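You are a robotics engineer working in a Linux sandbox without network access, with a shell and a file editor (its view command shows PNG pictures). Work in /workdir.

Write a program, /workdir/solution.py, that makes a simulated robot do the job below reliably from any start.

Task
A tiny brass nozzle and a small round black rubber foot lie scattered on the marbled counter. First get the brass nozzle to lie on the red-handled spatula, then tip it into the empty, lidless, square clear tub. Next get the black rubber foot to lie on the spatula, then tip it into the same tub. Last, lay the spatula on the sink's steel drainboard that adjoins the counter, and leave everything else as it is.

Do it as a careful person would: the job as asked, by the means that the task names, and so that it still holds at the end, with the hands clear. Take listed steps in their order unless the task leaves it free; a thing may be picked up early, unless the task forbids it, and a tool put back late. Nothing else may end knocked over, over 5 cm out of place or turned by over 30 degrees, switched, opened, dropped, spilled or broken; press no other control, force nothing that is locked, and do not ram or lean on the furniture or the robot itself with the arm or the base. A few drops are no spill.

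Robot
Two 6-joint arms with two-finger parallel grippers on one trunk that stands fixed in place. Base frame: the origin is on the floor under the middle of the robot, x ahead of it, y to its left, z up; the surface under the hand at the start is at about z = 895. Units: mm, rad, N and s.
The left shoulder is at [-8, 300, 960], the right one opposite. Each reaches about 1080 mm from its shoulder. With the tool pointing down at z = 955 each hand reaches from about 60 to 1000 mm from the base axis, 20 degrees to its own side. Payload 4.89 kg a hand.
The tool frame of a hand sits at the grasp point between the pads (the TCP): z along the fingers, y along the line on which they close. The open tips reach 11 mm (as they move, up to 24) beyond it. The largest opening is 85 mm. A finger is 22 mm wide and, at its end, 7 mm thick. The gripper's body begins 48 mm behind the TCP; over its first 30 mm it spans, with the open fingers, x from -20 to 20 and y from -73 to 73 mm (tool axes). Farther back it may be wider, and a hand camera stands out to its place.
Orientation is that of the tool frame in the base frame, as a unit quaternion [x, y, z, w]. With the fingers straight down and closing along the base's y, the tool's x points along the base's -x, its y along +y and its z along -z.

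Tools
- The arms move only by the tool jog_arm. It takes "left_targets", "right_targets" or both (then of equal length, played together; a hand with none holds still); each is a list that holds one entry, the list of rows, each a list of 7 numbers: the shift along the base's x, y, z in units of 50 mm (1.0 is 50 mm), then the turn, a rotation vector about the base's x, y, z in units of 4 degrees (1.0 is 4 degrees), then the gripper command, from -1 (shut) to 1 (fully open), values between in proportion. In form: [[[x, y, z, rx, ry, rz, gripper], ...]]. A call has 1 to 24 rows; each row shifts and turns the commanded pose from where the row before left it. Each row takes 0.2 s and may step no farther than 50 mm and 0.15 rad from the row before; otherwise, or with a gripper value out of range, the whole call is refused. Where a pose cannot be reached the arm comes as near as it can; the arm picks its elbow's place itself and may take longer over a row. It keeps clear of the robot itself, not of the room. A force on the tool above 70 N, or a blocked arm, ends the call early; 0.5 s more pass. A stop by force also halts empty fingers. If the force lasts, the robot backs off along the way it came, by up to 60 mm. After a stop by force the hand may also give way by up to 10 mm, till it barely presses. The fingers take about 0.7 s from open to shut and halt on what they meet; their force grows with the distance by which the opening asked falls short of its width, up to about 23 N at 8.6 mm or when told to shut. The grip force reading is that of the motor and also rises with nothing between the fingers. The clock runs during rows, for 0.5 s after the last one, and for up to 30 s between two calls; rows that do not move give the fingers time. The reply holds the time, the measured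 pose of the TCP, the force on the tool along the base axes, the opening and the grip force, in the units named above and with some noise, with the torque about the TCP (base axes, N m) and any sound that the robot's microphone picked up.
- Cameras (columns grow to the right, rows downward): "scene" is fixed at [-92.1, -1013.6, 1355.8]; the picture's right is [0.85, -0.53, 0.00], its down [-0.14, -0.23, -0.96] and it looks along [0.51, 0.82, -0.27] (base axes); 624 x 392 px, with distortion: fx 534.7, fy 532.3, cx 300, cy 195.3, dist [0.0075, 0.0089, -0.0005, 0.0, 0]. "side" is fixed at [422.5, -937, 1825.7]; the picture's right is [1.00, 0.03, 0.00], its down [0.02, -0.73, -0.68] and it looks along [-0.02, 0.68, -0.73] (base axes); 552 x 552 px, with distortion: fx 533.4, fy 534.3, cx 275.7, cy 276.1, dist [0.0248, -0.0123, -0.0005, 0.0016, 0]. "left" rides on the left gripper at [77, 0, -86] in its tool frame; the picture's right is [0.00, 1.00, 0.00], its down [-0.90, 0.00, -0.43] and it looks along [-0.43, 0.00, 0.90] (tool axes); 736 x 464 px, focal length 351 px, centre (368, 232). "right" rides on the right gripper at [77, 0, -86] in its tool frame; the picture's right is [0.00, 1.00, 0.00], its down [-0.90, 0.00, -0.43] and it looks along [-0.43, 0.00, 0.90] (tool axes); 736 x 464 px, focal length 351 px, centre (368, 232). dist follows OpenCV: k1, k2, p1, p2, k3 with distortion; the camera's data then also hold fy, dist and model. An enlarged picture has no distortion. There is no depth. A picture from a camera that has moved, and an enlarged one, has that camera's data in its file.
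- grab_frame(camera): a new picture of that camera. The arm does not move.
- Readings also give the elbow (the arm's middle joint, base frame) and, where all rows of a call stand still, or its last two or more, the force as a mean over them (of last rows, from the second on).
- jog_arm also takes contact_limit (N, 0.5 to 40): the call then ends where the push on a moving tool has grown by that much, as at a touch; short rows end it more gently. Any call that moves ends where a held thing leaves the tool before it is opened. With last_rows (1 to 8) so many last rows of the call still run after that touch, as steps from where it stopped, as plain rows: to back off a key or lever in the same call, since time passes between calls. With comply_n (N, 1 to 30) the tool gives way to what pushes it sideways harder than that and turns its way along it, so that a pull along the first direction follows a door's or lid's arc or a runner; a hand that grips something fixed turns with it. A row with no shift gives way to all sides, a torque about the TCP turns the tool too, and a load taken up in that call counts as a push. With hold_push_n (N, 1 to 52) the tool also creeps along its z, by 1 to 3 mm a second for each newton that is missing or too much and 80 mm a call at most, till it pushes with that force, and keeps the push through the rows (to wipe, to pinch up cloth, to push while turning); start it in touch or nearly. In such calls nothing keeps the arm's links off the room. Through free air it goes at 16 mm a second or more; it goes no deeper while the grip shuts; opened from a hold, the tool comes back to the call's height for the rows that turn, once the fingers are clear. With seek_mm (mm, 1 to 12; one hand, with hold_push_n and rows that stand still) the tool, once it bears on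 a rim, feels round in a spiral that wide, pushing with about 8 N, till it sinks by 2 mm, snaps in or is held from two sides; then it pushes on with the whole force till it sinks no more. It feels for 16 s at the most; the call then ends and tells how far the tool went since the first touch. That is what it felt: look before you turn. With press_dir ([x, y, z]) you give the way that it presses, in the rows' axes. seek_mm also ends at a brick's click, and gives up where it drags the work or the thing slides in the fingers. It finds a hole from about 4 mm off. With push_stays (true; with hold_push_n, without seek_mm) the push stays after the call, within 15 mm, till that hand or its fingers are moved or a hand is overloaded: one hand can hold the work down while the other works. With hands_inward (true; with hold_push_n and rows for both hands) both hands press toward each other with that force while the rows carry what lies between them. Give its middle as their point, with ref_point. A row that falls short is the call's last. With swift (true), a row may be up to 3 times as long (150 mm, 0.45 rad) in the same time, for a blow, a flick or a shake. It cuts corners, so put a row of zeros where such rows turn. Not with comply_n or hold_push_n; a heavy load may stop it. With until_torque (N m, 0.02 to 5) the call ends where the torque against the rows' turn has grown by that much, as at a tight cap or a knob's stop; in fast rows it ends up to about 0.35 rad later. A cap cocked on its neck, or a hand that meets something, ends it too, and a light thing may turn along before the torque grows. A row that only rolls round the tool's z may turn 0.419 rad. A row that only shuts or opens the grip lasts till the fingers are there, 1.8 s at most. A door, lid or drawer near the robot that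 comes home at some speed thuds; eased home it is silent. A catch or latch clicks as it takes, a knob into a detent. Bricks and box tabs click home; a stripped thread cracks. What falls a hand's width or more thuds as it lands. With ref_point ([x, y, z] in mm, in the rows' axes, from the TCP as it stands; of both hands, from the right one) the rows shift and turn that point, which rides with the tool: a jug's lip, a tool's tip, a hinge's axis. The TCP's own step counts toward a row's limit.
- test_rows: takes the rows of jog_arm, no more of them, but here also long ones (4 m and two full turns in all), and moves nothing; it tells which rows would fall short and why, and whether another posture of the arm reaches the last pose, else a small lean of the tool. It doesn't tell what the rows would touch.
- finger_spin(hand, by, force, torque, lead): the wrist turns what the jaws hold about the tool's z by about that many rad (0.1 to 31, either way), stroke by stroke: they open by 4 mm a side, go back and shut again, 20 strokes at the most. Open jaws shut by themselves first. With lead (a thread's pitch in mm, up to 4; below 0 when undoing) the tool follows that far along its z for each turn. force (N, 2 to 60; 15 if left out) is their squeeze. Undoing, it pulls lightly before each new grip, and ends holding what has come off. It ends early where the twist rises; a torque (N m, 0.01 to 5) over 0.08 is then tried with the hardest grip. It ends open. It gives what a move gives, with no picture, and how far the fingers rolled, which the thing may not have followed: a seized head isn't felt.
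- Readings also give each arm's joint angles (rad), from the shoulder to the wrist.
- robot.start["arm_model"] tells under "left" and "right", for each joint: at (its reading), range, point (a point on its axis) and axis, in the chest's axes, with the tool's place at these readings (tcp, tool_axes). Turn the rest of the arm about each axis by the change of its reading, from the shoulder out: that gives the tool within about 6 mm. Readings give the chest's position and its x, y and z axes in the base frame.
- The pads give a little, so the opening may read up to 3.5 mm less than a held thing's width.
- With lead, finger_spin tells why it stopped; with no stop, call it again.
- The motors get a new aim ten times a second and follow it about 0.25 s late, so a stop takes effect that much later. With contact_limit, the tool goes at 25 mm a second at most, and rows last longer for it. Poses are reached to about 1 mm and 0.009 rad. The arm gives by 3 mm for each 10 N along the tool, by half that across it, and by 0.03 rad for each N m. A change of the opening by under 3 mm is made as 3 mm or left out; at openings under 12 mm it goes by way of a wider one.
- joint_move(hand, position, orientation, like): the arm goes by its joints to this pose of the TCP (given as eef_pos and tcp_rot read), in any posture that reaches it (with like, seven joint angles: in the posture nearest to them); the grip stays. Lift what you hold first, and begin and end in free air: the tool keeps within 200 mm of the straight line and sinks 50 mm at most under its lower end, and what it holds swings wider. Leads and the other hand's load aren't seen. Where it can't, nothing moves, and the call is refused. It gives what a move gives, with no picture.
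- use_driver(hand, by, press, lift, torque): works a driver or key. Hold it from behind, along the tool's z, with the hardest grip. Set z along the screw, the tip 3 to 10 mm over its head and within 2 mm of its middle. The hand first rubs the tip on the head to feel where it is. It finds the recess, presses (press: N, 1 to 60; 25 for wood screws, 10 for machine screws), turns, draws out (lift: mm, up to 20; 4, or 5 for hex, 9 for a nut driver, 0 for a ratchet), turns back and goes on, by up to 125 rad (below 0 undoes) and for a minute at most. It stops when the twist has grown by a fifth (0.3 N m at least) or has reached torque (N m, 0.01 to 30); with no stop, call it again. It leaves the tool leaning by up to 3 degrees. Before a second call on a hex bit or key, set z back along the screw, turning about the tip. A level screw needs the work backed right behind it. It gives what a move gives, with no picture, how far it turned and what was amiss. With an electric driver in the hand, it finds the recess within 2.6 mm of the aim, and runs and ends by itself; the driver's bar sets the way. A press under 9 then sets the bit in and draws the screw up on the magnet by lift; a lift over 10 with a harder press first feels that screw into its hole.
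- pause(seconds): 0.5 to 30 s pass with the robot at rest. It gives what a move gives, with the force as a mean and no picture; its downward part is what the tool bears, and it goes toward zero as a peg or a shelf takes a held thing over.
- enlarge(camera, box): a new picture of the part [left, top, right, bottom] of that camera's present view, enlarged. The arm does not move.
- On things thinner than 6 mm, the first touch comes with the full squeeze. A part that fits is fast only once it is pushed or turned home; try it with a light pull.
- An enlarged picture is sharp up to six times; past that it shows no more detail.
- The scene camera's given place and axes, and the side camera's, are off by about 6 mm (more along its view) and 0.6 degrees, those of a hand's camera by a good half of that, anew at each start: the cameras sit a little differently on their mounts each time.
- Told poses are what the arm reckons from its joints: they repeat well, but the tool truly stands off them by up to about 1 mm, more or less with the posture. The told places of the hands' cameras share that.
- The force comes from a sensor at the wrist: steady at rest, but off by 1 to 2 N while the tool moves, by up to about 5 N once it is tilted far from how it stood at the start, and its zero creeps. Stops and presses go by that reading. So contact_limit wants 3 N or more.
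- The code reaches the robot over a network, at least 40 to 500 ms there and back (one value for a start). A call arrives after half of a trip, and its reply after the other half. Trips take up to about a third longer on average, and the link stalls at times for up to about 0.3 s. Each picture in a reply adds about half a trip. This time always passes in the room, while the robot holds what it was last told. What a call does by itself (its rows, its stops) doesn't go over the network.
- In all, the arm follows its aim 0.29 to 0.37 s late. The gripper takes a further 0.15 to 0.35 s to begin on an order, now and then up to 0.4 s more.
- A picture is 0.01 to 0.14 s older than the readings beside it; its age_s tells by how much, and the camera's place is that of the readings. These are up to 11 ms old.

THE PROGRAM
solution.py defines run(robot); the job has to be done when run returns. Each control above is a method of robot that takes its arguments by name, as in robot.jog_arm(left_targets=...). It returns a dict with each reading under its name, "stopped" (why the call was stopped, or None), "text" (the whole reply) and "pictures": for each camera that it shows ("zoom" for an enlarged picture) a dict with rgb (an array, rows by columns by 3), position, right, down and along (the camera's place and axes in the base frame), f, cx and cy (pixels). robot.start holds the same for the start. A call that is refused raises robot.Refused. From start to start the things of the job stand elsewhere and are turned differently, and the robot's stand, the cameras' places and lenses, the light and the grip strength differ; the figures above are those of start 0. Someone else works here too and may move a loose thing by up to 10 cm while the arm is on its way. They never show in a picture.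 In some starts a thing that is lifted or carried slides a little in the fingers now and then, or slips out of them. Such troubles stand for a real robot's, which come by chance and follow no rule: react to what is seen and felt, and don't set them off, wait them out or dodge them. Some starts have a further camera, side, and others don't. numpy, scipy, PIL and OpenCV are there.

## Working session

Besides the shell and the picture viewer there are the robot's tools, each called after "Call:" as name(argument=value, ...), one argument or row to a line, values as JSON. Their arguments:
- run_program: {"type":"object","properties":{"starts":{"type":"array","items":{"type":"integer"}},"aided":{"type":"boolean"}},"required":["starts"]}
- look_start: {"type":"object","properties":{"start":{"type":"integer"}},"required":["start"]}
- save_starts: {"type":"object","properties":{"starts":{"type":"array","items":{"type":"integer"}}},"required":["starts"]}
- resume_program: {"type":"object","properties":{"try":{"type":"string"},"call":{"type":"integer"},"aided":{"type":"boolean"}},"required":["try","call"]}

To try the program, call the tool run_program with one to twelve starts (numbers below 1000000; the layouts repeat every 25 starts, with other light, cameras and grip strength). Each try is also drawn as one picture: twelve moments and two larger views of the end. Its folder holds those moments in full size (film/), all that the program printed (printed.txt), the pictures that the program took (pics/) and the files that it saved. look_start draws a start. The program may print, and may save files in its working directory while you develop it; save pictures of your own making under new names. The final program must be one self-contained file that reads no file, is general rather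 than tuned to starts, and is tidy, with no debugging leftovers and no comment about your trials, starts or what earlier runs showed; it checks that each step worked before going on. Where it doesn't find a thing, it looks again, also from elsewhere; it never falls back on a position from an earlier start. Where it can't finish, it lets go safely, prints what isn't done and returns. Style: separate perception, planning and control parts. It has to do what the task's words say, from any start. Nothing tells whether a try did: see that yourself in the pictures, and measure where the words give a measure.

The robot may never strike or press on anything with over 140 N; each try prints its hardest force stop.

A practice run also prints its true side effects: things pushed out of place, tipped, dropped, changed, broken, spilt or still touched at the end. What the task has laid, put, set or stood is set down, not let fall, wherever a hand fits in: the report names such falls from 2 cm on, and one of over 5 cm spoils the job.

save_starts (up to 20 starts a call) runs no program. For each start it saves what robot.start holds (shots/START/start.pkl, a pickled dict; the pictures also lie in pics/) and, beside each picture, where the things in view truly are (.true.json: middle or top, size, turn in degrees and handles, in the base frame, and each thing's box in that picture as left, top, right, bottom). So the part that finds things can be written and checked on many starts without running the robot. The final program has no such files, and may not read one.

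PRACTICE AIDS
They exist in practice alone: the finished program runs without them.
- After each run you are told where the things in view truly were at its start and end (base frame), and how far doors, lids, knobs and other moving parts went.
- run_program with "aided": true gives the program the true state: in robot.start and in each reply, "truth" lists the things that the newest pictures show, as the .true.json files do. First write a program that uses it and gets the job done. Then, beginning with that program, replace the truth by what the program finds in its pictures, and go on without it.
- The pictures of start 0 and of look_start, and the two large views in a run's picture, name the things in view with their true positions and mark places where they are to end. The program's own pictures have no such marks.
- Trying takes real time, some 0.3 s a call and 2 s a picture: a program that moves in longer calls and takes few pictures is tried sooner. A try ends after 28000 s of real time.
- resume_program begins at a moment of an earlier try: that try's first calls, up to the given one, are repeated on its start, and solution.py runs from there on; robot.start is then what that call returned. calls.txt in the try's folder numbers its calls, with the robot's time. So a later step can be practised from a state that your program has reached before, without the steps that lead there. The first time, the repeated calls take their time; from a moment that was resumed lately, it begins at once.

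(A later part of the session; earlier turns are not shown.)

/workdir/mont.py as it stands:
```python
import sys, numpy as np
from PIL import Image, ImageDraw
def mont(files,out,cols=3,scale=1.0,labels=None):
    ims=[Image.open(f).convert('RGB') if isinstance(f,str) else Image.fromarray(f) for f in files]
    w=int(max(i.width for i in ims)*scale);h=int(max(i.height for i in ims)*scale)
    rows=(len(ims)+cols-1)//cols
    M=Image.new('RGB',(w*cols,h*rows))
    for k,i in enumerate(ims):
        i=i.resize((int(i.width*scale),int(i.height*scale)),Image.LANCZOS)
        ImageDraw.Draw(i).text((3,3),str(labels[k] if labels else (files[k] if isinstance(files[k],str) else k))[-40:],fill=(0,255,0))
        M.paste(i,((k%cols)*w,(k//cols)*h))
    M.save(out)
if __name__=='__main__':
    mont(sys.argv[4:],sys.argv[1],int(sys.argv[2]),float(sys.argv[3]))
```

Call:
run_program(
  starts=[25,36,43,49,19,41],
  aided=true,
)

```text
start 25: the program ran to its end; ended at 38 s after 23 calls; force stops 0; side effects: none; picture: runs/006_start25/film.png
truly, at the start (base frame, mm): spray jet middle [497.0, 74.0, 906.0], turned -58.0 degrees; rubber spatula middle [392.0, -169.0, 899.0], turned 22.0 degrees; small clear tub middle [465.0, -527.0, 957.0], turned -31.0 degrees; rubber foot middle [685.0, -119.0, 902.0], turned -106.0 degrees; clean side drainboard top [530.0, 442.0, 872.0], turned 180.0 degrees; capped wall faucet cold handle middle [794.0, -337.0, 1305.0], turned to 0.0 degrees (shut 0.0, open 90.0); capped wall faucet hot handle middle [794.0, -104.0, 1305.0], turned to 0.0 degrees (shut 0.0, open 90.0)
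truly, at the end (base frame, mm): spray jet middle [497.0, 74.0, 906.0], turned -58.0 degrees; rubber spatula middle [392.0, -169.0, 899.0], turned 22.0 degrees; small clear tub middle [465.0, -527.0, 957.0], turned -31.0 degrees; rubber foot middle [685.0, -119.0, 902.0], turned -106.0 degrees; clean side drainboard top [530.0, 442.0, 872.0], turned 180.0 degrees; capped wall faucet hot handle middle [794.0, -104.0, 1305.0], turned to 0.0 degrees (shut 0.0, open 90.0); capped wall faucet cold handle middle [794.0, -337.0, 1305.0], turned to 0.0 degrees (shut 0.0, open 90.0)
truly, parts that move: capped wall faucet cold handle turns from 0 (shut) to 90 (open) degrees: 0 at the start, 0 to 0 on the way, 0 at the end; capped wall faucet hot handle turns from 0 (shut) to 90 (open) degrees: 0 at the start, 0 to 0 on the way, 0 at the end
short right (370, -640, 1230) [ 386.5 -588.6 1232.4] stopped in row 10 (right hand): the arm was blocked (upper arm on something outside); the commanded pose is now the measured one
short left (300, 640, 1230) [ 320.6  596.2 1229.6] stopped in row 9 (left hand): the arm was blocked; the commanded pose is now the measured one

start 36: the program ran to its end; ended at 42 s after 23 calls; force stops 0; side effects: none; picture: runs/006_start36/film.png
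truly, at the start (base frame, mm): spray jet middle [393.0, -8.0, 906.0], turned 157.0 degrees; rubber spatula middle [343.0, -257.0, 899.0], turned -177.0 degrees; small clear tub middle [741.0, -325.0, 957.0], turned 112.0 degrees; rubber foot middle [705.0, -21.0, 902.0], turned 7.0 degrees; clean side drainboard top [530.0, 392.0, 872.0], turned 180.0 degrees; capped wall faucet hot handle middle [794.0, -154.0, 1305.0], turned to 0.0 degrees (shut 0.0, open 90.0); capped wall faucet cold handle middle [794.0, -387.0, 1305.0], turned to 0.0 degrees (shut 0.0, open 90.0)
truly, at the end (base frame, mm): spray jet middle [393.0, -8.0, 906.0], turned 157.0 degrees; rubber spatula middle [343.0, -257.0, 899.0], turned -177.0 degrees; small clear tub middle [741.0, -325.0, 957.0], turned 112.0 degrees; rubber foot middle [705.0, -21.0, 902.0], turned 7.0 degrees; clean side drainboard top [530.0, 392.0, 872.0], turned 180.0 degrees; capped wall faucet hot handle middle [794.0, -154.0, 1305.0], turned to 0.0 degrees (shut 0.0, open 90.0); capped wall faucet cold handle middle [794.0, -387.0, 1305.0], turned to 0.0 degrees (shut 0.0, open 90.0)
truly, parts that move: capped wall faucet hot handle turns from 0 (shut) to 90 (open) degrees: 0 at the start, 0 to 0 on the way, 0 at the end; capped wall faucet cold handle turns from 0 (shut) to 90 (open) degrees: 0 at the start, 0 to 0 on the way, 0 at the end
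short right (370, -640, 1230) [ 375.  -577.3 1238.5] stopped in row 10 (right hand): the arm was blocked; the commanded pose is now the measured one
short left (300, 640, 1230) [ 322.1  593.6 1229.4] stopped in row 9 (left hand): the arm was blocked; the commanded pose is now the measured one

start 43: the program ran to its end; ended at 35 s after 23 calls; force stops 0; side effects: none; picture: runs/006_start43/film.png
truly, at the start (base frame, mm): spray jet middle [458.0, -200.0, 906.0], turned 67.0 degrees; rubber spatula middle [548.0, -316.0, 899.0], turned 28.0 degrees; small clear tub middle [734.0, -63.0, 957.0], turned 94.0 degrees; rubber foot middle [415.0, -54.0, 902.0], turned -1.0 degrees; clean side drainboard top [530.0, 492.0, 872.0], turned 180.0 degrees; capped wall faucet cold handle middle [794.0, -287.0, 1305.0], turned to 0.0 degrees (shut 0.0, open 90.0); capped wall faucet hot handle middle [794.0, -54.0, 1305.0], turned to 0.0 degrees (shut 0.0, open 90.0)
truly, at the end (base frame, mm): spray jet middle [458.0, -200.0, 906.0], turned 67.0 degrees; rubber spatula middle [548.0, -316.0, 899.0], turned 28.0 degrees; small clear tub middle [734.0, -63.0, 957.0], turned 94.0 degrees; rubber foot middle [415.0, -54.0, 902.0], turned -1.0 degrees; clean side drainboard top [530.0, 492.0, 872.0], turned 180.0 degrees; capped wall faucet cold handle middle [794.0, -287.0, 1305.0], turned to 0.0 degrees (shut 0.0, open 90.0); capped wall faucet hot handle middle [794.0, -54.0, 1305.0], turned to 0.0 degrees (shut 0.0, open 90.0)
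truly, parts that move: capped wall faucet cold handle turns from 0 (shut) to 90 (open) degrees: 0 at the start, 0 to 0 on the way, 0 at the end; capped wall faucet hot handle turns from 0 (shut) to 90 (open) degrees: 0 at the start, 0 to 0 on the way, 0 at the end
short right (370, -640, 1230) [ 387.2 -586.4 1230.2] stopped in row 11 (right hand): the arm was blocked (upper arm on something outside); the commanded pose is now the measured one
short left (300, 640, 1230) [ 322.2  595.6 1230.2] stopped in row 9 (left hand): the arm was blocked (upper arm on something outside); the commanded pose is now the measured one

start 49: the program ran to its end; ended at 44 s after 23 calls; force stops 0; side effects: none; picture: runs/006_start49/film.png
truly, at the start (base frame, mm): spray jet middle [270.0, -147.0, 906.0], turned -65.0 degrees; rubber spatula middle [753.0, -199.0, 899.0], turned -115.0 degrees; small clear tub middle [567.0, -346.0, 957.0], turned 76.0 degrees; rubber foot middle [554.0, -105.0, 902.0], turned -141.0 degrees; clean side drainboard top [530.0, 442.0, 872.0], turned -180.0 degrees; capped wall faucet cold handle middle [794.0, -337.0, 1305.0], turned to 0.0 degrees (shut 0.0, open 90.0); capped wall faucet hot handle middle [794.0, -103.0, 1305.0], turned to 0.0 degrees (shut 0.0, open 90.0); lidded storage box lid middle [530.0, -810.0, 1057.0], turned -160.0 degrees
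truly, at the end (base frame, mm): spray jet middle [270.0, -147.0, 906.0], turned -65.0 degrees; rubber spatula middle [753.0, -199.0, 899.0], turned -115.0 degrees; small clear tub middle [567.0, -346.0, 957.0], turned 76.0 degrees; rubber foot middle [554.0, -105.0, 902.0], turned -141.0 degrees; clean side drainboard top [530.0, 442.0, 872.0], turned -180.0 degrees; capped wall faucet hot handle middle [794.0, -103.0, 1305.0], turned to 0.0 degrees (shut 0.0, open 90.0); capped wall faucet cold handle middle [794.0, -337.0, 1305.0], turned to 0.0 degrees (shut 0.0, open 90.0)
truly, parts that move: capped wall faucet cold handle turns from 0 (shut) to 90 (open) degrees: 0 at the start, 0 to 0 on the way, 0 at the end; capped wall faucet hot handle turns from 0 (shut) to 90 (open) degrees: 0 at the start, 0 to 0 on the way, 0 at the end
short right (370, -640, 1230) [ 397.9 -598.6 1229.8] stopped in row 7 (right hand): the arm was blocked; the commanded pose is now the measured one
short left (300, 640, 1230) [ 322.2  593.7 1230.4] stopped in row 9 (left hand): the arm was blocked (upper arm on something outside); the commanded pose is now the measured one

start 19: the program ran to its end; ended at 35 s after 23 calls; force stops 0; side effects: none; picture: runs/006_start19/film.png
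truly, at the start (base frame, mm): spray jet middle [346.0, -223.0, 906.0], turned 117.0 degrees; rubber spatula middle [315.0, 8.0, 899.0], turned -117.0 degrees; small clear tub middle [578.0, -303.0, 957.0], turned -63.0 degrees; rubber foot middle [660.0, 69.0, 902.0], turned -147.0 degrees; clean side drainboard top [530.0, 442.0, 872.0], turned -180.0 degrees; capped wall faucet hot handle middle [794.0, -103.0, 1305.0], turned to 0.0 degrees (shut 0.0, open 90.0)
truly, at the end (base frame, mm): spray jet middle [346.0, -223.0, 906.0], turned 117.0 degrees; rubber spatula middle [315.0, 8.0, 899.0], turned -117.0 degrees; small clear tub middle [578.0, -303.0, 957.0], turned -63.0 degrees; rubber foot middle [660.0, 69.0, 902.0], turned -147.0 degrees; clean side drainboard top [530.0, 442.0, 872.0], turned -180.0 degrees; capped wall faucet hot handle middle [794.0, -103.0, 1305.0], turned to 0.0 degrees (shut 0.0, open 90.0); capped wall faucet cold handle middle [794.0, -337.0, 1305.0], turned to 0.0 degrees (shut 0.0, open 90.0)
truly, parts that move: capped wall faucet hot handle turns from 0 (shut) to 90 (open) degrees: 0 at the start, 0 to 0 on the way, 0 at the end; capped wall faucet cold handle turns from 0 (shut) to 90 (open) degrees: 0 at the start, 0 to 0 on the way, 0 at the end
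short right (370, -640, 1230) [ 367.9 -568.1 1241.3] stopped in row 13 (right hand): the arm was blocked (upper arm on something outside); the commanded pose is now the measured one
short left (300, 640, 1230) [ 321.4  593.5 1230.3] stopped in row 9 (left hand): the arm was blocked (upper arm on something outside); the commanded pose is now the measured one

start 41: the program ran to its end; ended at 37 s after 23 calls; force stops 0; side effects: none; picture: runs/006_start41/film.png
truly, at the start (base frame, mm): spray jet middle [495.0, -33.0, 906.0], turned 122.0 degrees; rubber spatula middle [532.0, 80.0, 899.0], turned -10.0 degrees; small clear tub middle [470.0, -280.0, 957.0], turned -75.0 degrees; rubber foot middle [700.0, -15.0, 902.0], turned -166.0 degrees; clean side drainboard top [530.0, 442.0, 872.0], turned 180.0 degrees; capped wall faucet hot handle middle [794.0, -104.0, 1305.0], turned to 0.0 degrees (shut 0.0, open 90.0)
truly, at the end (base frame, mm): spray jet middle [495.0, -33.0, 906.0], turned 122.0 degrees; rubber spatula middle [532.0, 80.0, 899.0], turned -10.0 degrees; small clear tub middle [470.0, -280.0, 957.0], turned -75.0 degrees; rubber foot middle [700.0, -15.0, 902.0], turned -166.0 degrees; clean side drainboard top [530.0, 442.0, 872.0], turned 180.0 degrees; capped wall faucet hot handle middle [794.0, -104.0, 1305.0], turned to 0.0 degrees (shut 0.0, open 90.0); capped wall faucet cold handle middle [794.0, -337.0, 1305.0], turned to 0.0 degrees (shut 0.0, open 90.0)
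truly, parts that move: capped wall faucet hot handle turns from 0 (shut) to 90 (open) degrees: 0 at the start, 0 to 0 on the way, 0 at the end; capped wall faucet cold handle turns from 0 (shut) to 90 (open) degrees: 0 at the start, 0 to 0 on the way, 0 at the end
short right (370, -640, 1230) [ 369.8 -569.3 1240. ] stopped in row 14 (right hand): the arm was blocked (upper arm on something outside); the commanded pose is now the measured one
short left (300, 640, 1230) [ 321.3  593.4 1230. ] stopped in row 9 (left hand): the arm was blocked; the commanded pose is now the measured one
```

```bash
cd /workdir; ls; ls runs | tail -20; cat src/p0_head.py; cat src/p1_view.py
```

```text
dev.py
exp_common.py
geo.py
lib.py
mont.py
pics
runs
shots
solution.py
src
start0
summ.py
t_body.py
t_cal.py
t_find.py
t_rim.py
t_rim2.py
tmp
003_start0
004_start0
005_start0
005_start1
005_start10
005_start11
005_start13
005_start16
005_start17
005_start18
005_start2
005_start24
005_start4
005_start7
006_start19
006_start25
006_start36
006_start41
006_start43
006_start49
"""Tip the brass nozzle and the rubber foot into the clear tub with the spatula.

The right hand does the work: it sets each part on the spatula's blade, takes
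the handle, tips the part into the tub and at last lays the spatula on the
drainboard.  The left hand only lends its camera.  Units are mm, rad and N,
in the robot's base frame.

The file has four parts: perception, planning, control and the job itself.
"""
import itertools
from dataclasses import dataclass, replace

import cv2
import numpy as np
from scipy import ndimage, optimize
from scipy.spatial.transform import Rotation

UP = np.array([0.0, 0.0, 1.0])
NOMINAL_COUNTER_Z = 895.0

# The spatula, measured along its axis from the middle of the red handle.
HANDLE_LENGTH, HANDLE_WIDTH, HANDLE_HEIGHT = 174.0, 17.0, 9.0
BLADE_ROOT, BLADE_TIP, BLADE_WIDTH, BLADE_HEIGHT = 79.0, 163.0, 52.0, 8.0

# The tub: half sizes of its rim's outer lip, of its opening and of its floor.
TUB_HEIGHT, TUB_CORNER = 125.0, 21.0
TUB_LIP = np.array([80.5, 70.5])
TUB_OPENING = np.array([73.5, 63.5])
TUB_FLOOR = np.array([63.0, 53.0])


def unit(angle):
    """The level unit vector with this heading."""
    return np.array([np.cos(angle), np.sin(angle), 0.0])


def wrap(angle):
    return (angle + np.pi) % (2 * np.pi) - np.pi


def at_height(point, z):
    return np.array([point[0], point[1], z], float)


def level_distance(a, b):
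    return float(np.hypot(a[0] - b[0], a[1] - b[1]))


# =============================================================================
# Perception
# =============================================================================

CAMERA_PLACE = np.array([77.0, 0.0, -86.0])
CAMERA_AXES = np.array([[0.0, 1.0, 0.0], [-0.9028, 0.0, -0.43], [-0.43, 0.0, 0.9028]])
CAMERA_F, CAMERA_CENTRE = 351.3, np.array([368.0, 232.0])
# Where the open gripper shows in its own camera's picture (left half, pixels).
GRIPPER_OUTLINE = np.array([
    [-40, 430], [20, 385], [120, 362], [150, 335], [195, 290], [222, 272], [262, 274],
    [270, 345], [240, 420], [245, 445], [368, 445], [368, 500], [-40, 500]], float)
NARROWED_OUTLINE = np.array([[-40, 400], [230, 242], [368, 242], [368, 500], [-40, 500]], float)


@dataclass
class Grid:
    """A level raster: rows run along the base's x, columns along its y."""
    corner: np.ndarray
    shape: tuple
    cell: float

    @classmethod
    def spanning(cls, low, high, cell):
        low, high = np.array(low[:2], float), np.array(high[:2], float)
        return cls(low, tuple(np.ceil((high - low) / cell).astype(int) + 1), cell)

    @classmethod
    def around(cls, point, radius, cell):
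        return cls.spanning(np.array(point[:2]) - radius, np.array(point[:2]) + radius, cell)

    def place(self, index):
        return self.corner + np.asarray(index, float) * self.cell

    def index(self, points):
        return (np.asarray(points, float)[..., :2] - self.corner) / self.cell

    def sample(self, raster, points, outside=0.0):
        index = np.moveaxis(self.index(points), -1, 0)
        values = ndimage.map_coordinates(raster, index.reshape(2, -1), order=1, cval=outside)
        return values.reshape(index.shape[1:])


class View:
    """A hand camera's picture and the geometry that goes with it.

    `mount` is the error of the camera's mounting in the tool's axes: a shift
    and a rotation vector.
    """

    def __init__(self, picture, side, tool_axes, mount, fingers_open=True):
        self.picture, self.side, self.tool_axes = picture, side, tool_axes
        self.rgb = np.asarray(picture["rgb"], np.float32)
        self.grey = self.rgb.mean(axis=2)
        self.f, self.centre = picture["f"], np.array([picture["cx"], picture["cy"]]) - 0.5
        self.told_axes = np.array([picture[k] for k in ("right", "down", "along")], float)
        self.clear = self._beside(GRIPPER_OUTLINE if fingers_open else NARROWED_OUTLINE)
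        self.set_mount(mount)

    def set_mount(self, mount):
        self.origin = np.asarray(self.picture["position"], float) + self.tool_axes @ mount[:3]
        turn = Rotation.from_rotvec(self.tool_axes @ mount[3:]).as_matrix()
        self.axes = self.told_axes @ turn.T

    def _beside(self, outline):
        clear = np.ones(self.grey.shape, np.uint8)
        for mirror in (1, -1):
            slopes = (outline - CAMERA_CENTRE) * [mirror, 1] / CAMERA_F
            rays = np.c_[slopes, np.ones(len(slopes))] @ CAMERA_AXES @ self.tool_axes.T
            seen = rays @ self.told_axes.T
            pixels = self.centre + self.f * seen[:, :2] / np.maximum(seen[:, 2:], 0.05)
            cv2.fillPoly(clear, [pixels.round().astype(np.int32)], 0)
        return clear

    def hide(self, centres, radii):
        """Mark what these balls cover in the picture as hidden."""
        for centre, radius in zip(centres, radii):
            size = self.pixel_size(centre)
            if size * self.f > radius:
                middle = np.clip(self.project(centre), -20000, 20000)
                cv2.circle(self.clear, tuple(map(int, middle)), int(radius / size), 0, -1)

    def project(self, points):
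        seen = (np.asarray(points, float) - self.origin) @ self.axes.T
        return self.centre + self.f * seen[..., :2] / np.maximum(seen[..., 2:], 1.0)

    def rays(self, pixels):
        slopes = (np.asarray(pixels, float) - self.centre) / self.f
        return slopes @ self.axes[:2] + self.axes[2]

    def on_plane(self, pixels, z):
        rays = self.rays(pixels)
        return self.origin + rays * (z - self.origin[2]) / np.minimum(rays[..., 2:], -1e-3)

    def shows(self, points):
        """Whether these points lie in the picture and are not hidden."""
        pixels = self.project(points).reshape(-1, 2)
        inside = ndimage.map_coordinates(self.clear, pixels.T[::-1], order=0, cval=0)
        return inside.reshape(np.shape(points)[:-1]) > 0

    def pixel_size(self, point):
        return float((np.asarray(point) - self.origin) @ self.axes[2]) / self.f

    def rectify(self, image, grid, z):
        """The image as it lies on the level plane z, and where it is valid."""
        steps = np.array([[0, grid.cell, 0], [grid.cell, 0, 0],
                          at_height(grid.corner, z) - self.origin]).T
        lens = np.array([[self.f, 0, self.centre[0]], [0, self.f, self.centre[1]], [0, 0, 1]])
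        homography, size = lens @ self.axes @ steps, grid.shape[::-1]
        flat = cv2.warpPerspective(image, homography, size, borderMode=cv2.BORDER_REPLICATE,
                                   flags=cv2.INTER_LINEAR | cv2.WARP_INVERSE_MAP)
        valid = cv2.warpPerspective(self.clear, homography, size,
                                    flags=cv2.INTER_NEAREST | cv2.WARP_INVERSE_MAP)
        rows, columns = np.ogrid[:grid.shape[0], :grid.shape[1]]
        ahead = homography[2, 0] * columns + homography[2, 1] * rows + homography[2, 2] > 1.0
        return flat, (valid > 0) & ahead


def blur(image, sigma):
    return cv2.GaussianBlur(np.asarray(image, np.float32), (0, 0), sigma)


def disc(radius):
    return cv2.getStructuringElement(cv2.MORPH_ELLIPSE, (2 * int(round(radius)) + 1,) * 2)


def morph(mask, operation, radius):
    return cv2.morphologyEx(mask.astype(np.uint8), operation, disc(radius)) > 0


def texture(view, grid, z):
    """The fine pattern on the plane z, freed of shading and exposure."""
    flat, valid = view.rectify(np.log(view.grey + 8.0), grid, z)
    fine = blur(flat, 1.5 / grid.cell)
    return fine - blur(flat, 7.0 / grid.cell), morph(valid, cv2.MORPH_ERODE, 6.0 / grid.cell)


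def peak_offset(before, peak, after):
    return 0.5 * (before - after) / min(before - 2 * peak + after, -1e-9)


def match_patches(first, second, grid, half=16, search=12):
    """Pairs of places at which two textures show the same patch of marble."""
    (image_a, valid_a), (image_b, valid_b) = first, second
    reach, pairs = half + search, []
    usable = ndimage.minimum_filter(valid_a & valid_b, 2 * half + 9, mode="constant")
    for row in range(reach, grid.shape[0] - reach, half + 4):
        for column in range(reach, grid.shape[1] - reach, half + 4):
            if not usable[row, column]:
                continue
            patch = image_a[row - half:row + half + 1, column - half:column + half + 1]
            field = image_b[row - reach:row + reach + 1, column - reach:column + reach + 1]
            score = cv2.matchTemplate(field, patch, cv2.TM_CCOEFF_NORMED)
            i, j = np.unravel_index(score.argmax(), score.shape)
            if score[i, j] < 0.8 or not (0 < i < 2 * search and 0 < j < 2 * search):
                continue
            across, along = score[i - 1:i + 2, j], score[i, j - 1:j + 2]
            if score[i, j] - max(across[[0, 2]].mean(), along[[0, 2]].mean()) < 0.02:
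                continue
            shift = np.array([i + peak_offset(*across), j + peak_offset(*along)]) - search
            pairs.append([grid.place([row, column]), grid.place([row, column] + shift)])
    return np.array(pairs).reshape(-1, 2, 2)


def calibrate(views, grid):
    """Each camera's mounting error and the counter's height, from the marble.

    They are chosen so that the pattern lies at the same place in all views.
    """
    nominal = np.r_[np.zeros(12), NOMINAL_COUNTER_Z]
    spread = np.r_[([4.0] * 3 + [0.008] * 3) * 2, 1.0]

    def apply(trial):
        mounts = {"right": trial[:6], "left": trial[6:12]}
        for view in views:
            view.set_mount(mounts[view.side])
        return mounts, float(trial[12])

    def misfit(trial):
        _, z = apply(trial)
        gaps = [(a.on_plane(in_a, z) - b.on_plane(in_b, z))[:, :2].ravel()
                for a, in_a, b, in_b in matches]
        return np.concatenate(gaps + [(trial - nominal) / spread])

    state = nominal
    for _ in range(2):
        _, level = apply(state)
        textures = [texture(view, grid, level) for view in views]
        matches = []
        for (a, on_a), (b, on_b) in itertools.combinations(zip(views, textures), 2):
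            pairs = match_patches(on_a, on_b, grid)
            points = np.concatenate([pairs, np.full((len(pairs), 2, 1), level)], axis=2)
            matches.append((a, a.project(points[:, 0]), b, b.project(points[:, 1])))
        state = optimize.least_squares(misfit, state, loss="soft_l1", x_scale=spread).x
    return apply(state)
```

```bash
cd /workdir; cat src/p2_find.py; cat src/p3_counter.py; cat solution.py; cat dev.py; cat exp_common.py
```

```text
@dataclass
class Placement:
    """Where a thing lies: a point on its underside, and its heading."""
    place: np.ndarray
    heading: float

    @property
    def axes(self):
        return Rotation.from_rotvec(self.heading * UP).as_matrix()

    def to_base(self, points):
        return self.place + np.asarray(points, float) @ self.axes.T

    def to_own(self, points):
        return (np.asarray(points, float) - self.place) @ self.axes


def rounded_outline(half, z, count=96):
    """Points round a level rounded rectangle with the tub's corners."""
    angles = np.linspace(0, 2 * np.pi, count, endpoint=False)
    rays = np.stack([np.cos(angles), np.sin(angles)], axis=1)
    reach = np.full(count, half.max() * 1.5)
    for _ in range(12):
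        reach -= rounded_distance(rays * reach[:, None], half)
    return np.c_[rays * reach[:, None], np.full(count, z)]


def rounded_distance(points, half):
    """Level distance from such a rectangle's outline, negative inside it."""
    beyond = np.abs(points[..., :2]) - (half - TUB_CORNER)
    return (np.linalg.norm(np.maximum(beyond, 0), axis=-1)
            + np.minimum(beyond.max(axis=-1), 0) - TUB_CORNER)


LIP_OUTLINE = rounded_outline(TUB_LIP, TUB_HEIGHT - 1.0)
FLOOR_OUTLINE = rounded_outline(TUB_FLOOR, 2.0)


def plastic_edges(view, near):
    """Thin lines that are bluer than what is round them, as clear plastic's edges are."""
    width = max(3.0 / view.pixel_size(near), 2.0)
    blue = blur(np.log(view.rgb[..., 2] + 10) - np.log(view.rgb[..., 0] + 10), 0.35 * width)
    blue = np.clip(128 + 500 * (blue - np.median(blue)), 0, 255)
    round_about = cv2.medianBlur(blue.round().astype(np.uint8), 2 * int(2.5 * width) + 1)
    return np.clip((blue - round_about) / 15.0, -1, 1).astype(np.float32)


def outline_score(view, edges, outline):
    """Mean edge strength along the outline; what is hidden counts as little."""
    shown = view.shows(outline)
    values = ndimage.map_coordinates(edges, view.project(outline).T[::-1], order=1)
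    return float(values[shown].sum() / max(shown.sum(), 0.5 * len(outline)))


def tub_guesses(views, grid, z, count=3):
    """The placements whose lip best matches the edges at the height of the tub's rim."""
    total, seen = np.zeros(grid.shape, np.float32), np.zeros(grid.shape, np.float32)
    for view in views:
        edges = plastic_edges(view, view.on_plane(view.centre, z + TUB_HEIGHT))
        flat, valid = view.rectify(edges, grid, z + TUB_HEIGHT - 1.0)
        total += flat * valid
        seen += valid
    evidence = blur(total / np.maximum(seen, 1), 1.5 / grid.cell)
    half = int(110 / grid.cell)
    best, headings = np.full(grid.shape, -1.0, np.float32), np.zeros(grid.shape)
    for heading in np.radians(np.arange(0, 180, 3)):
        kernel = np.zeros((2 * half + 1,) * 2, np.float32)
        lip = Placement(np.zeros(3), heading).to_base(LIP_OUTLINE)[:, :2] / grid.cell
        cv2.polylines(kernel, [(lip[:, ::-1] + half).round().astype(np.int32)], True, 1.0)
        score = cv2.filter2D(evidence, -1, kernel / kernel.sum(), borderType=cv2.BORDER_CONSTANT)
        headings[score > best] = heading
        best = np.maximum(best, score)
    guesses = []
    for _ in range(count):
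        row, column = np.unravel_index(best.argmax(), best.shape)
        guesses.append(Placement(at_height(grid.place([row, column]), z), headings[row, column]))
        cv2.circle(best, (int(column), int(row)), int(30 / grid.cell), -1.0, -1)
    return guesses


def fit_tub(view, near, radius):
    """The tub within `radius` of `near` that best fits the view, and how well it does."""
    edges = plastic_edges(view, near + TUB_HEIGHT * UP)

    def score(trial):
        tub = Placement(at_height(trial, near[2]), trial[2] / 80.0)
        return (0.75 * outline_score(view, edges, tub.to_base(LIP_OUTLINE))
                + 0.25 * outline_score(view, edges, tub.to_base(FLOOR_OUTLINE)))

    fits = []
    for guess in tub_guesses([view], Grid.around(near, radius + 110, 2.0), near[2], 2):
        start = np.r_[guess.place[:2], 80.0 * guess.heading]
        simplex = start + np.vstack([np.zeros(3), 2.0 * np.eye(3)])
        fits.append(optimize.minimize(lambda trial: -score(trial), start, method="Nelder-Mead",
                                      options={"initial_simplex": simplex, "xatol": 0.1}))
    best = min(fits, key=lambda fit: fit.fun)
    return Placement(at_height(best.x, near[2]), best.x[2] / 80.0), -best.fun


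def colours(view):
    """Logarithms of red, green and blue, with the light's colour cast taken out."""
    logs = np.log(view.rgb + 6.0)
    cast = np.median((logs - logs[..., 1:2])[view.clear > 0][::7], axis=0)
    return logs - cast


def blobs(mask):
    """The row and column indices of each connected part of the mask."""
    labels, _ = ndimage.label(mask)
    return [np.argwhere(labels[box] == k + 1) + [box[0].start, box[1].start]
            for k, box in enumerate(ndimage.find_objects(labels))]


def principal_axes(points):
    """Heading of the points' longest spread, and how many times longer than wide it is."""
    variances, vectors = np.linalg.eigh(np.cov(points.T) + 1e-6 * np.eye(2))
    return np.arctan2(vectors[1, 1], vectors[0, 1]), np.sqrt(variances[1] / variances[0])


def blade_likeness(view, spatula):
    """How plain and white the blade of this spatula would be; None where it is hidden."""
    along, across = np.meshgrid(np.arange(92, 152, 2.0), np.arange(-20, 21, 2.0))
    face = spatula.to_base(np.stack([along, across, np.full_like(along, BLADE_HEIGHT)], axis=-1))
    shown = view.shows(face)
    if shown.mean() < 0.6:
        return None
    pixels = np.moveaxis(view.project(face), -1, 0)[::-1]
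    shade = np.log(ndimage.map_coordinates(view.grey, pixels, order=1) + 6.0)
    detail = np.abs(blur(shade, 1.0) - ndimage.median_filter(shade, 11))[shown]
    white = np.log(np.percentile(view.grey[view.clear > 0][::7], 70) + 6.0)
    dimness = max(white - np.median(shade[shown]) - 0.25, 0.0)
    return float(-np.log(np.percentile(detail, 60) / 0.008 + 0.1) - 4.0 * dimness)


def find_spatula(view, grid, z):
    """The spatula lying flat on the plane z, and the length of handle that shows."""
    logs = colours(view)
    red, valid = view.rectify(logs[..., 0] - logs[..., 1], grid, z + HANDLE_HEIGHT / 2)
    for cells in sorted(blobs((red > 0.55) & valid), key=len, reverse=True)[:3]:
        if len(cells) * grid.cell ** 2 < 40 * HANDLE_WIDTH:
            break
        points = grid.place(cells)
        (_, _), sides, angle = cv2.minAreaRect(points.astype(np.float32))
        heading = np.radians(angle) + (np.pi / 2 if sides[1] > sides[0] else 0.0)
        if min(sides) > 2 * HANDLE_WIDTH or max(sides) > HANDLE_LENGTH + 25:
            continue
        if max(sides) > 0.8 * HANDLE_LENGTH:
            heading = principal_axes(points)[0]
        middle = at_height(points.mean(axis=0), z)
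        along = (points - middle[:2]) @ unit(heading)[:2]
        ends = np.array([along.min(), along.max()])
        whole = view.shows(middle + 4 * UP + (ends + [-8, 8])[:, None] * unit(heading))
        if not whole.any() or (whole.all() and np.ptp(ends) < HANDLE_LENGTH - 15):
            continue
        centres = ends + np.array([1, -1]) * HANDLE_LENGTH / 2
        centre = middle + centres[whole].mean() * unit(heading)
        options = [Placement(centre, wrap(heading + turn)) for turn in (0.0, np.pi)]
        likeness = [blade_likeness(view, option) for option in options]
        likeness = [0.0 if value is None else value for value in likeness]
        if abs(likeness[0] - likeness[1]) > 0.4:
            return options[int(np.argmax(likeness))], float(np.ptp(ends))
    return None, 0.0


@dataclass
class Sighting:
    """A blob that may be one of the small parts."""
    place: np.ndarray
    strength: float
    heading: float
    elongation: float


def sightings(strength, mask, grid, z, areas):
    found = []
    for cells in blobs(mask):
        if areas[0] < len(cells) * grid.cell ** 2 < areas[1]:
            points = grid.place(cells)
            heading, elongation = principal_axes(points)
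            if elongation < 2.4:
                found.append(Sighting(at_height(points.mean(axis=0), z),
                                      float(np.median(strength[tuple(cells.T)])),
                                      heading, elongation))
    return sorted(found, key=lambda sighting: -sighting.strength)


def find_nozzle(view, grid, z):
    """Small brass-coloured blobs on the plane z, the yellowest first."""
    logs, valid = view.rectify(colours(view), grid, z + 8.0)
    yellow, red = logs[..., 1] - logs[..., 2], logs[..., 0] - logs[..., 1]
    mask = morph((yellow > 0.25) & (red > 0.04) & (red < 0.5) & valid, cv2.MORPH_CLOSE, 2 / grid.cell)
    return sightings(yellow, mask, grid, z, (110, 700))


def find_foot(view, grid, z):
    """Round black blobs on the plane z, the blackest first."""
    shade, valid = view.rectify(np.log(view.rgb.max(axis=2) + 6.0), grid, z + 5.0)
    white = blur(cv2.dilate(blur(shade, 3 / grid.cell), disc(24 / grid.cell)), 8 / grid.cell)
    darkness = white - shade
    mask = morph((darkness > 0.8) & valid, cv2.MORPH_OPEN, 7 / grid.cell)
    return sightings(darkness, mask, grid, z, (330, 1100))


def pattern_agreement(views, grid, z):
    """For each cell, how well the steepest view of it agrees with another on the plane z.

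    It is high on bare marble alone: the pattern must vary both ways, which
    leaves out straight edges.
    """
    cells = np.moveaxis(grid.place(np.moveaxis(np.indices(grid.shape), 0, -1)), -1, 0)
    slopes, valids, slants = [], [], []
    for view in views:
        pattern, valid = texture(view, grid, z)
        slopes.append(np.array(np.gradient(pattern)) * valid)
        valids.append(valid)
        slant = np.hypot(cells[0] - view.origin[0], cells[1] - view.origin[1])
        slants.append(np.where(valid, slant, np.inf))
    steepest, window = np.argmin(slants, axis=0), 9.0 / grid.cell
    best = np.zeros(grid.shape, np.float32)
    for i, j in itertools.combinations(range(len(views)), 2):
        both = valids[i] & valids[j]
        wanted = both & ((steepest == i) | (steepest == j))
        if wanted.any():
            (ax, ay), (bx, by) = slopes[i] * both, slopes[j] * both
            ways = [(ax, bx), (ay, by), (ax + ay, bx + by), (ax - ay, bx - by)]
            agreement = np.min([2 * blur(a * b, window) / (blur(a * a + b * b, window) + 2e-5)
                                for a, b in ways], axis=0)
            best = np.maximum(best, agreement * wanted)
    return best


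def signed_distance(mask, cell):
    """Distance to the mask's edge, positive inside it."""
    return (ndimage.distance_transform_edt(mask) - ndimage.distance_transform_edt(~mask)) * cell


class Counter:
    """The marbled counter: its outline, and where unknown things stand on it."""

    def __init__(self, views, grid, z, tub):
        self.grid, self.z = grid, z
        cells = grid.place(np.moveaxis(np.indices(grid.shape), 0, -1))
        marble = morph(pattern_agreement(views, grid, z) > 0.5, cv2.MORPH_OPEN, 8 / grid.cell)
        marble = morph(morph(marble, cv2.MORPH_CLOSE, 12 / grid.cell), cv2.MORPH_OPEN, 30 / grid.cell)
        top = max(blobs(marble), key=len)
        bare = np.zeros(grid.shape, bool)
        bare[tuple(top.T)] = True
        outline = np.zeros(grid.shape, np.uint8)
        cv2.fillConvexPoly(outline, cv2.convexHull(top[:, ::-1].astype(np.int32)), 1)
        self._inside = signed_distance(outline > 0, grid.cell)

        x, y = np.where(bare, np.moveaxis(cells, -1, 0), -np.inf)
        self.back = float(np.percentile(x.max(axis=0)[bare.any(axis=0)], 75))
        self.left = float(np.percentile(y.max(axis=1)[bare.any(axis=1)], 60))
        self.front = float(grid.place(top.min(axis=0))[0])

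        strip = (cells[..., 0] > self.front) & (cells[..., 0] < self.back) & (cells[..., 1] < self.left)
        beside_tub = rounded_distance(tub.to_own(np.dstack([cells, np.full(grid.shape, z)])), TUB_LIP) < 35
        clutter = morph(strip & ~bare & ~beside_tub, cv2.MORPH_OPEN, 45 / grid.cell)
        self._to_clutter = -signed_distance(clutter, grid.cell) if clutter.any() else np.full(grid.shape, 999.0)

    def inside(self, points):
        """How far the points lie within the counter's outline."""
        return self.grid.sample(self._inside, points, outside=-999.0)

    def to_clutter(self, points):
        """Level distance to things that are no part of the job."""
        return self.grid.sample(self._to_clutter, points, outside=999.0)


def plain_steel(views, grid, z):
    """Distance to the edge of the plain, patternless areas on the plane z."""
    roughness = np.full(grid.shape, np.inf, np.float32)
    for view in views:
        pattern, valid = texture(view, grid, z)
        rough = np.sqrt(blur(pattern ** 2 * valid, 5.0 / grid.cell))
        roughness = np.minimum(roughness, np.where(valid, rough, np.inf))
    return signed_distance(morph(roughness < 0.02, cv2.MORPH_CLOSE, 6 / grid.cell), grid.cell)


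import numpy as np, pickle, time
from scipy.spatial.transform import Rotation as Rot
np.set_printoptions(suppress=True,precision=1)
DOWN=np.diag([-1.,1,-1])
def pose(r,h): return np.array(r[h+'_eef_pos']), Rot.from_quat(r[h+'_tcp_rot']).as_matrix()
def ori(yaw,pitch=0): return Rot.from_euler('z',yaw,degrees=True).as_matrix()@Rot.from_euler('y',pitch,degrees=True).as_matrix()@DOWN
class B:
    def __init__(s,robot): s.robot=robot; s.r=robot.start; s.log=[]; s.g={'left':1,'right':1}
    def T(s): return {t['name']:t for t in s.r['truth']}
    def show(s,h,tag):
        r=s.r; T=s.T()
        print(tag,r['clock'],r[h+'_eef_pos'],'w',r[h+'_gripper_width'],r[h+'_gripper_force'],'F',r[h+'_ft_force'],r[h+'_wrist_torque'],r['stopped'],'|',' '.join(f"{n[:9]} {T[n]['centre']} {T[n]['yaw']} t{T[n]['tilt']}" for n in ('spray jet','rubber foot','rubber spatula') if n in T))
    def move(s,h,p,R=None,step=40,rstep=0.14,tag='move',**kw):
        p0,R0=pose(s.r,h); R=R0 if R is None else R; d=np.array(p)-p0; rv=Rot.from_matrix(R@R0.T).as_rotvec()
        n=int(max(1,np.ceil(np.linalg.norm(d)/step),np.ceil(np.linalg.norm(rv)/rstep)))
        rows=[[*(d/n/50),*(np.degrees(rv)/n/4),s.g[h]]]*n
        for i in range(0,n,24):
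            s.r=s.robot.jog_arm(**{h+'_targets':[[list(map(float,x)) for x in rows[i:i+24]]]},**kw)
            if s.r['stopped']: break
        if tag: s.show(h,f'{tag} {np.array(p)}')
        return s.r
    def grip(s,h,w):
        s.g[h]=w/42.5-1
        s.r=s.robot.jog_arm(**{h+'_targets':[[[0,0,0,0,0,0,s.g[h]]]*3]}); s.show(h,f'grip {w}')
def run(robot):
    import cv2
    b=B(robot); H='right'; data={'views':[],'start_truth':robot.start['truth']}
    def keep(name,h,p):
        p=dict(p); p['png']=cv2.imencode('.png',p.pop('rgb'))[1]
        p.update(name=name,hand=h,tcp=pose(b.r,h)); data['views'].append(p)
    def snap(name,h): keep(name,h,robot.grab_frame(camera=h)['pictures'][h])
    def go(h,p,yaw,pitch):
        b.move(h,p,ori(yaw,pitch),tag=None)
        if np.linalg.norm(pose(b.r,h)[0]-p)>3 or b.r['stopped']: print('short',h,p,pose(b.r,h)[0],b.r['stopped'])
    keep('Ls','left',robot.start['pictures']['left']); keep('Rs',H,robot.start['pictures'][H])
    for k,(p,yaw,pitch) in enumerate([((370,-640,1230),0,5),((400,-350,1230),0,5),((360,-60,1230),0,5),((470,110,1200),90,10),((600,-10,1200),0,0),((640,-290,1200),0,0),((610,-590,1200),0,0),((520,-520,1200),-90,25),((550,-210,1200),-90,25)]):
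        go(H,p,yaw,pitch); snap(f'R{k}',H)
        if k==0:
            go('left',(480,-40,1200),-70,-15); snap('L0','left'); go('left',(450,330,1230),0,5); snap('L1','left'); go('left',(300,640,1230),0,0)
    pickle.dump(data,open('survey.pkl','wb'))
import pickle, glob, numpy as np, cv2
from mont import mont
np.set_printoptions(suppress=True,precision=1,linewidth=200)
def load(path):
    d=pickle.load(open(path,'rb'))
    for v in d['views']: v['rgb']=cv2.imdecode(v.pop('png'),cv2.IMREAD_COLOR)
    d['T']={t['name']:t for t in d['start_truth']}
    d['V']={v['name']:v for v in d['views']}
    return d
def surveys(pat='runs/005_*'): 
    return sorted(glob.glob(pat+'/survey.pkl'),key=lambda p:int(p.split('start')[1].split('/')[0]))
import numpy as np, pickle, time
from scipy.spatial.transform import Rotation as Rot
np.set_printoptions(suppress=True,precision=1)
DOWN=np.diag([-1.,1,-1])
def pose(r,h): return np.array(r[h+'_eef_pos']), Rot.from_quat(r[h+'_tcp_rot']).as_matrix()
def ori(yaw,pitch=0): return Rot.from_euler('z',yaw,degrees=True).as_matrix()@Rot.from_euler('y',pitch,degrees=True).as_matrix()@DOWN
class B:
    def __init__(s,robot): s.robot=robot; s.r=robot.start; s.log=[]; s.g={'left':1,'right':1}
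    def T(s): return {t['name']:t for t in s.r['truth']}
    def show(s,h,tag):
        r=s.r; T=s.T()
        print(tag,r['clock'],r[h+'_eef_pos'],'w',r[h+'_gripper_width'],r[h+'_gripper_force'],'F',r[h+'_ft_force'],r[h+'_wrist_torque'],r['stopped'],'|',' '.join(f"{n[:9]} {T[n]['centre']} {T[n]['yaw']} t{T[n]['tilt']}" for n in ('spray jet','rubber foot','rubber spatula') if n in T))
    def move(s,h,p,R=None,step=40,rstep=0.14,tag='move',**kw):
        p0,R0=pose(s.r,h); R=R0 if R is None else R; d=np.array(p)-p0; rv=Rot.from_matrix(R@R0.T).as_rotvec()
        n=int(max(1,np.ceil(np.linalg.norm(d)/step),np.ceil(np.linalg.norm(rv)/rstep)))
        rows=[[*(d/n/50),*(np.degrees(rv)/n/4),s.g[h]]]*n
        for i in range(0,n,24):
            s.r=s.robot.jog_arm(**{h+'_targets':[[list(map(float,x)) for x in rows[i:i+24]]]},**kw)
            if s.r['stopped']: break
        if tag: s.show(h,f'{tag} {np.array(p)}')
        return s.r
    def grip(s,h,w):
        s.g[h]=w/42.5-1
        s.r=s.robot.jog_arm(**{h+'_targets':[[[0,0,0,0,0,0,s.g[h]]]*3]}); s.show(h,f'grip {w}')
```

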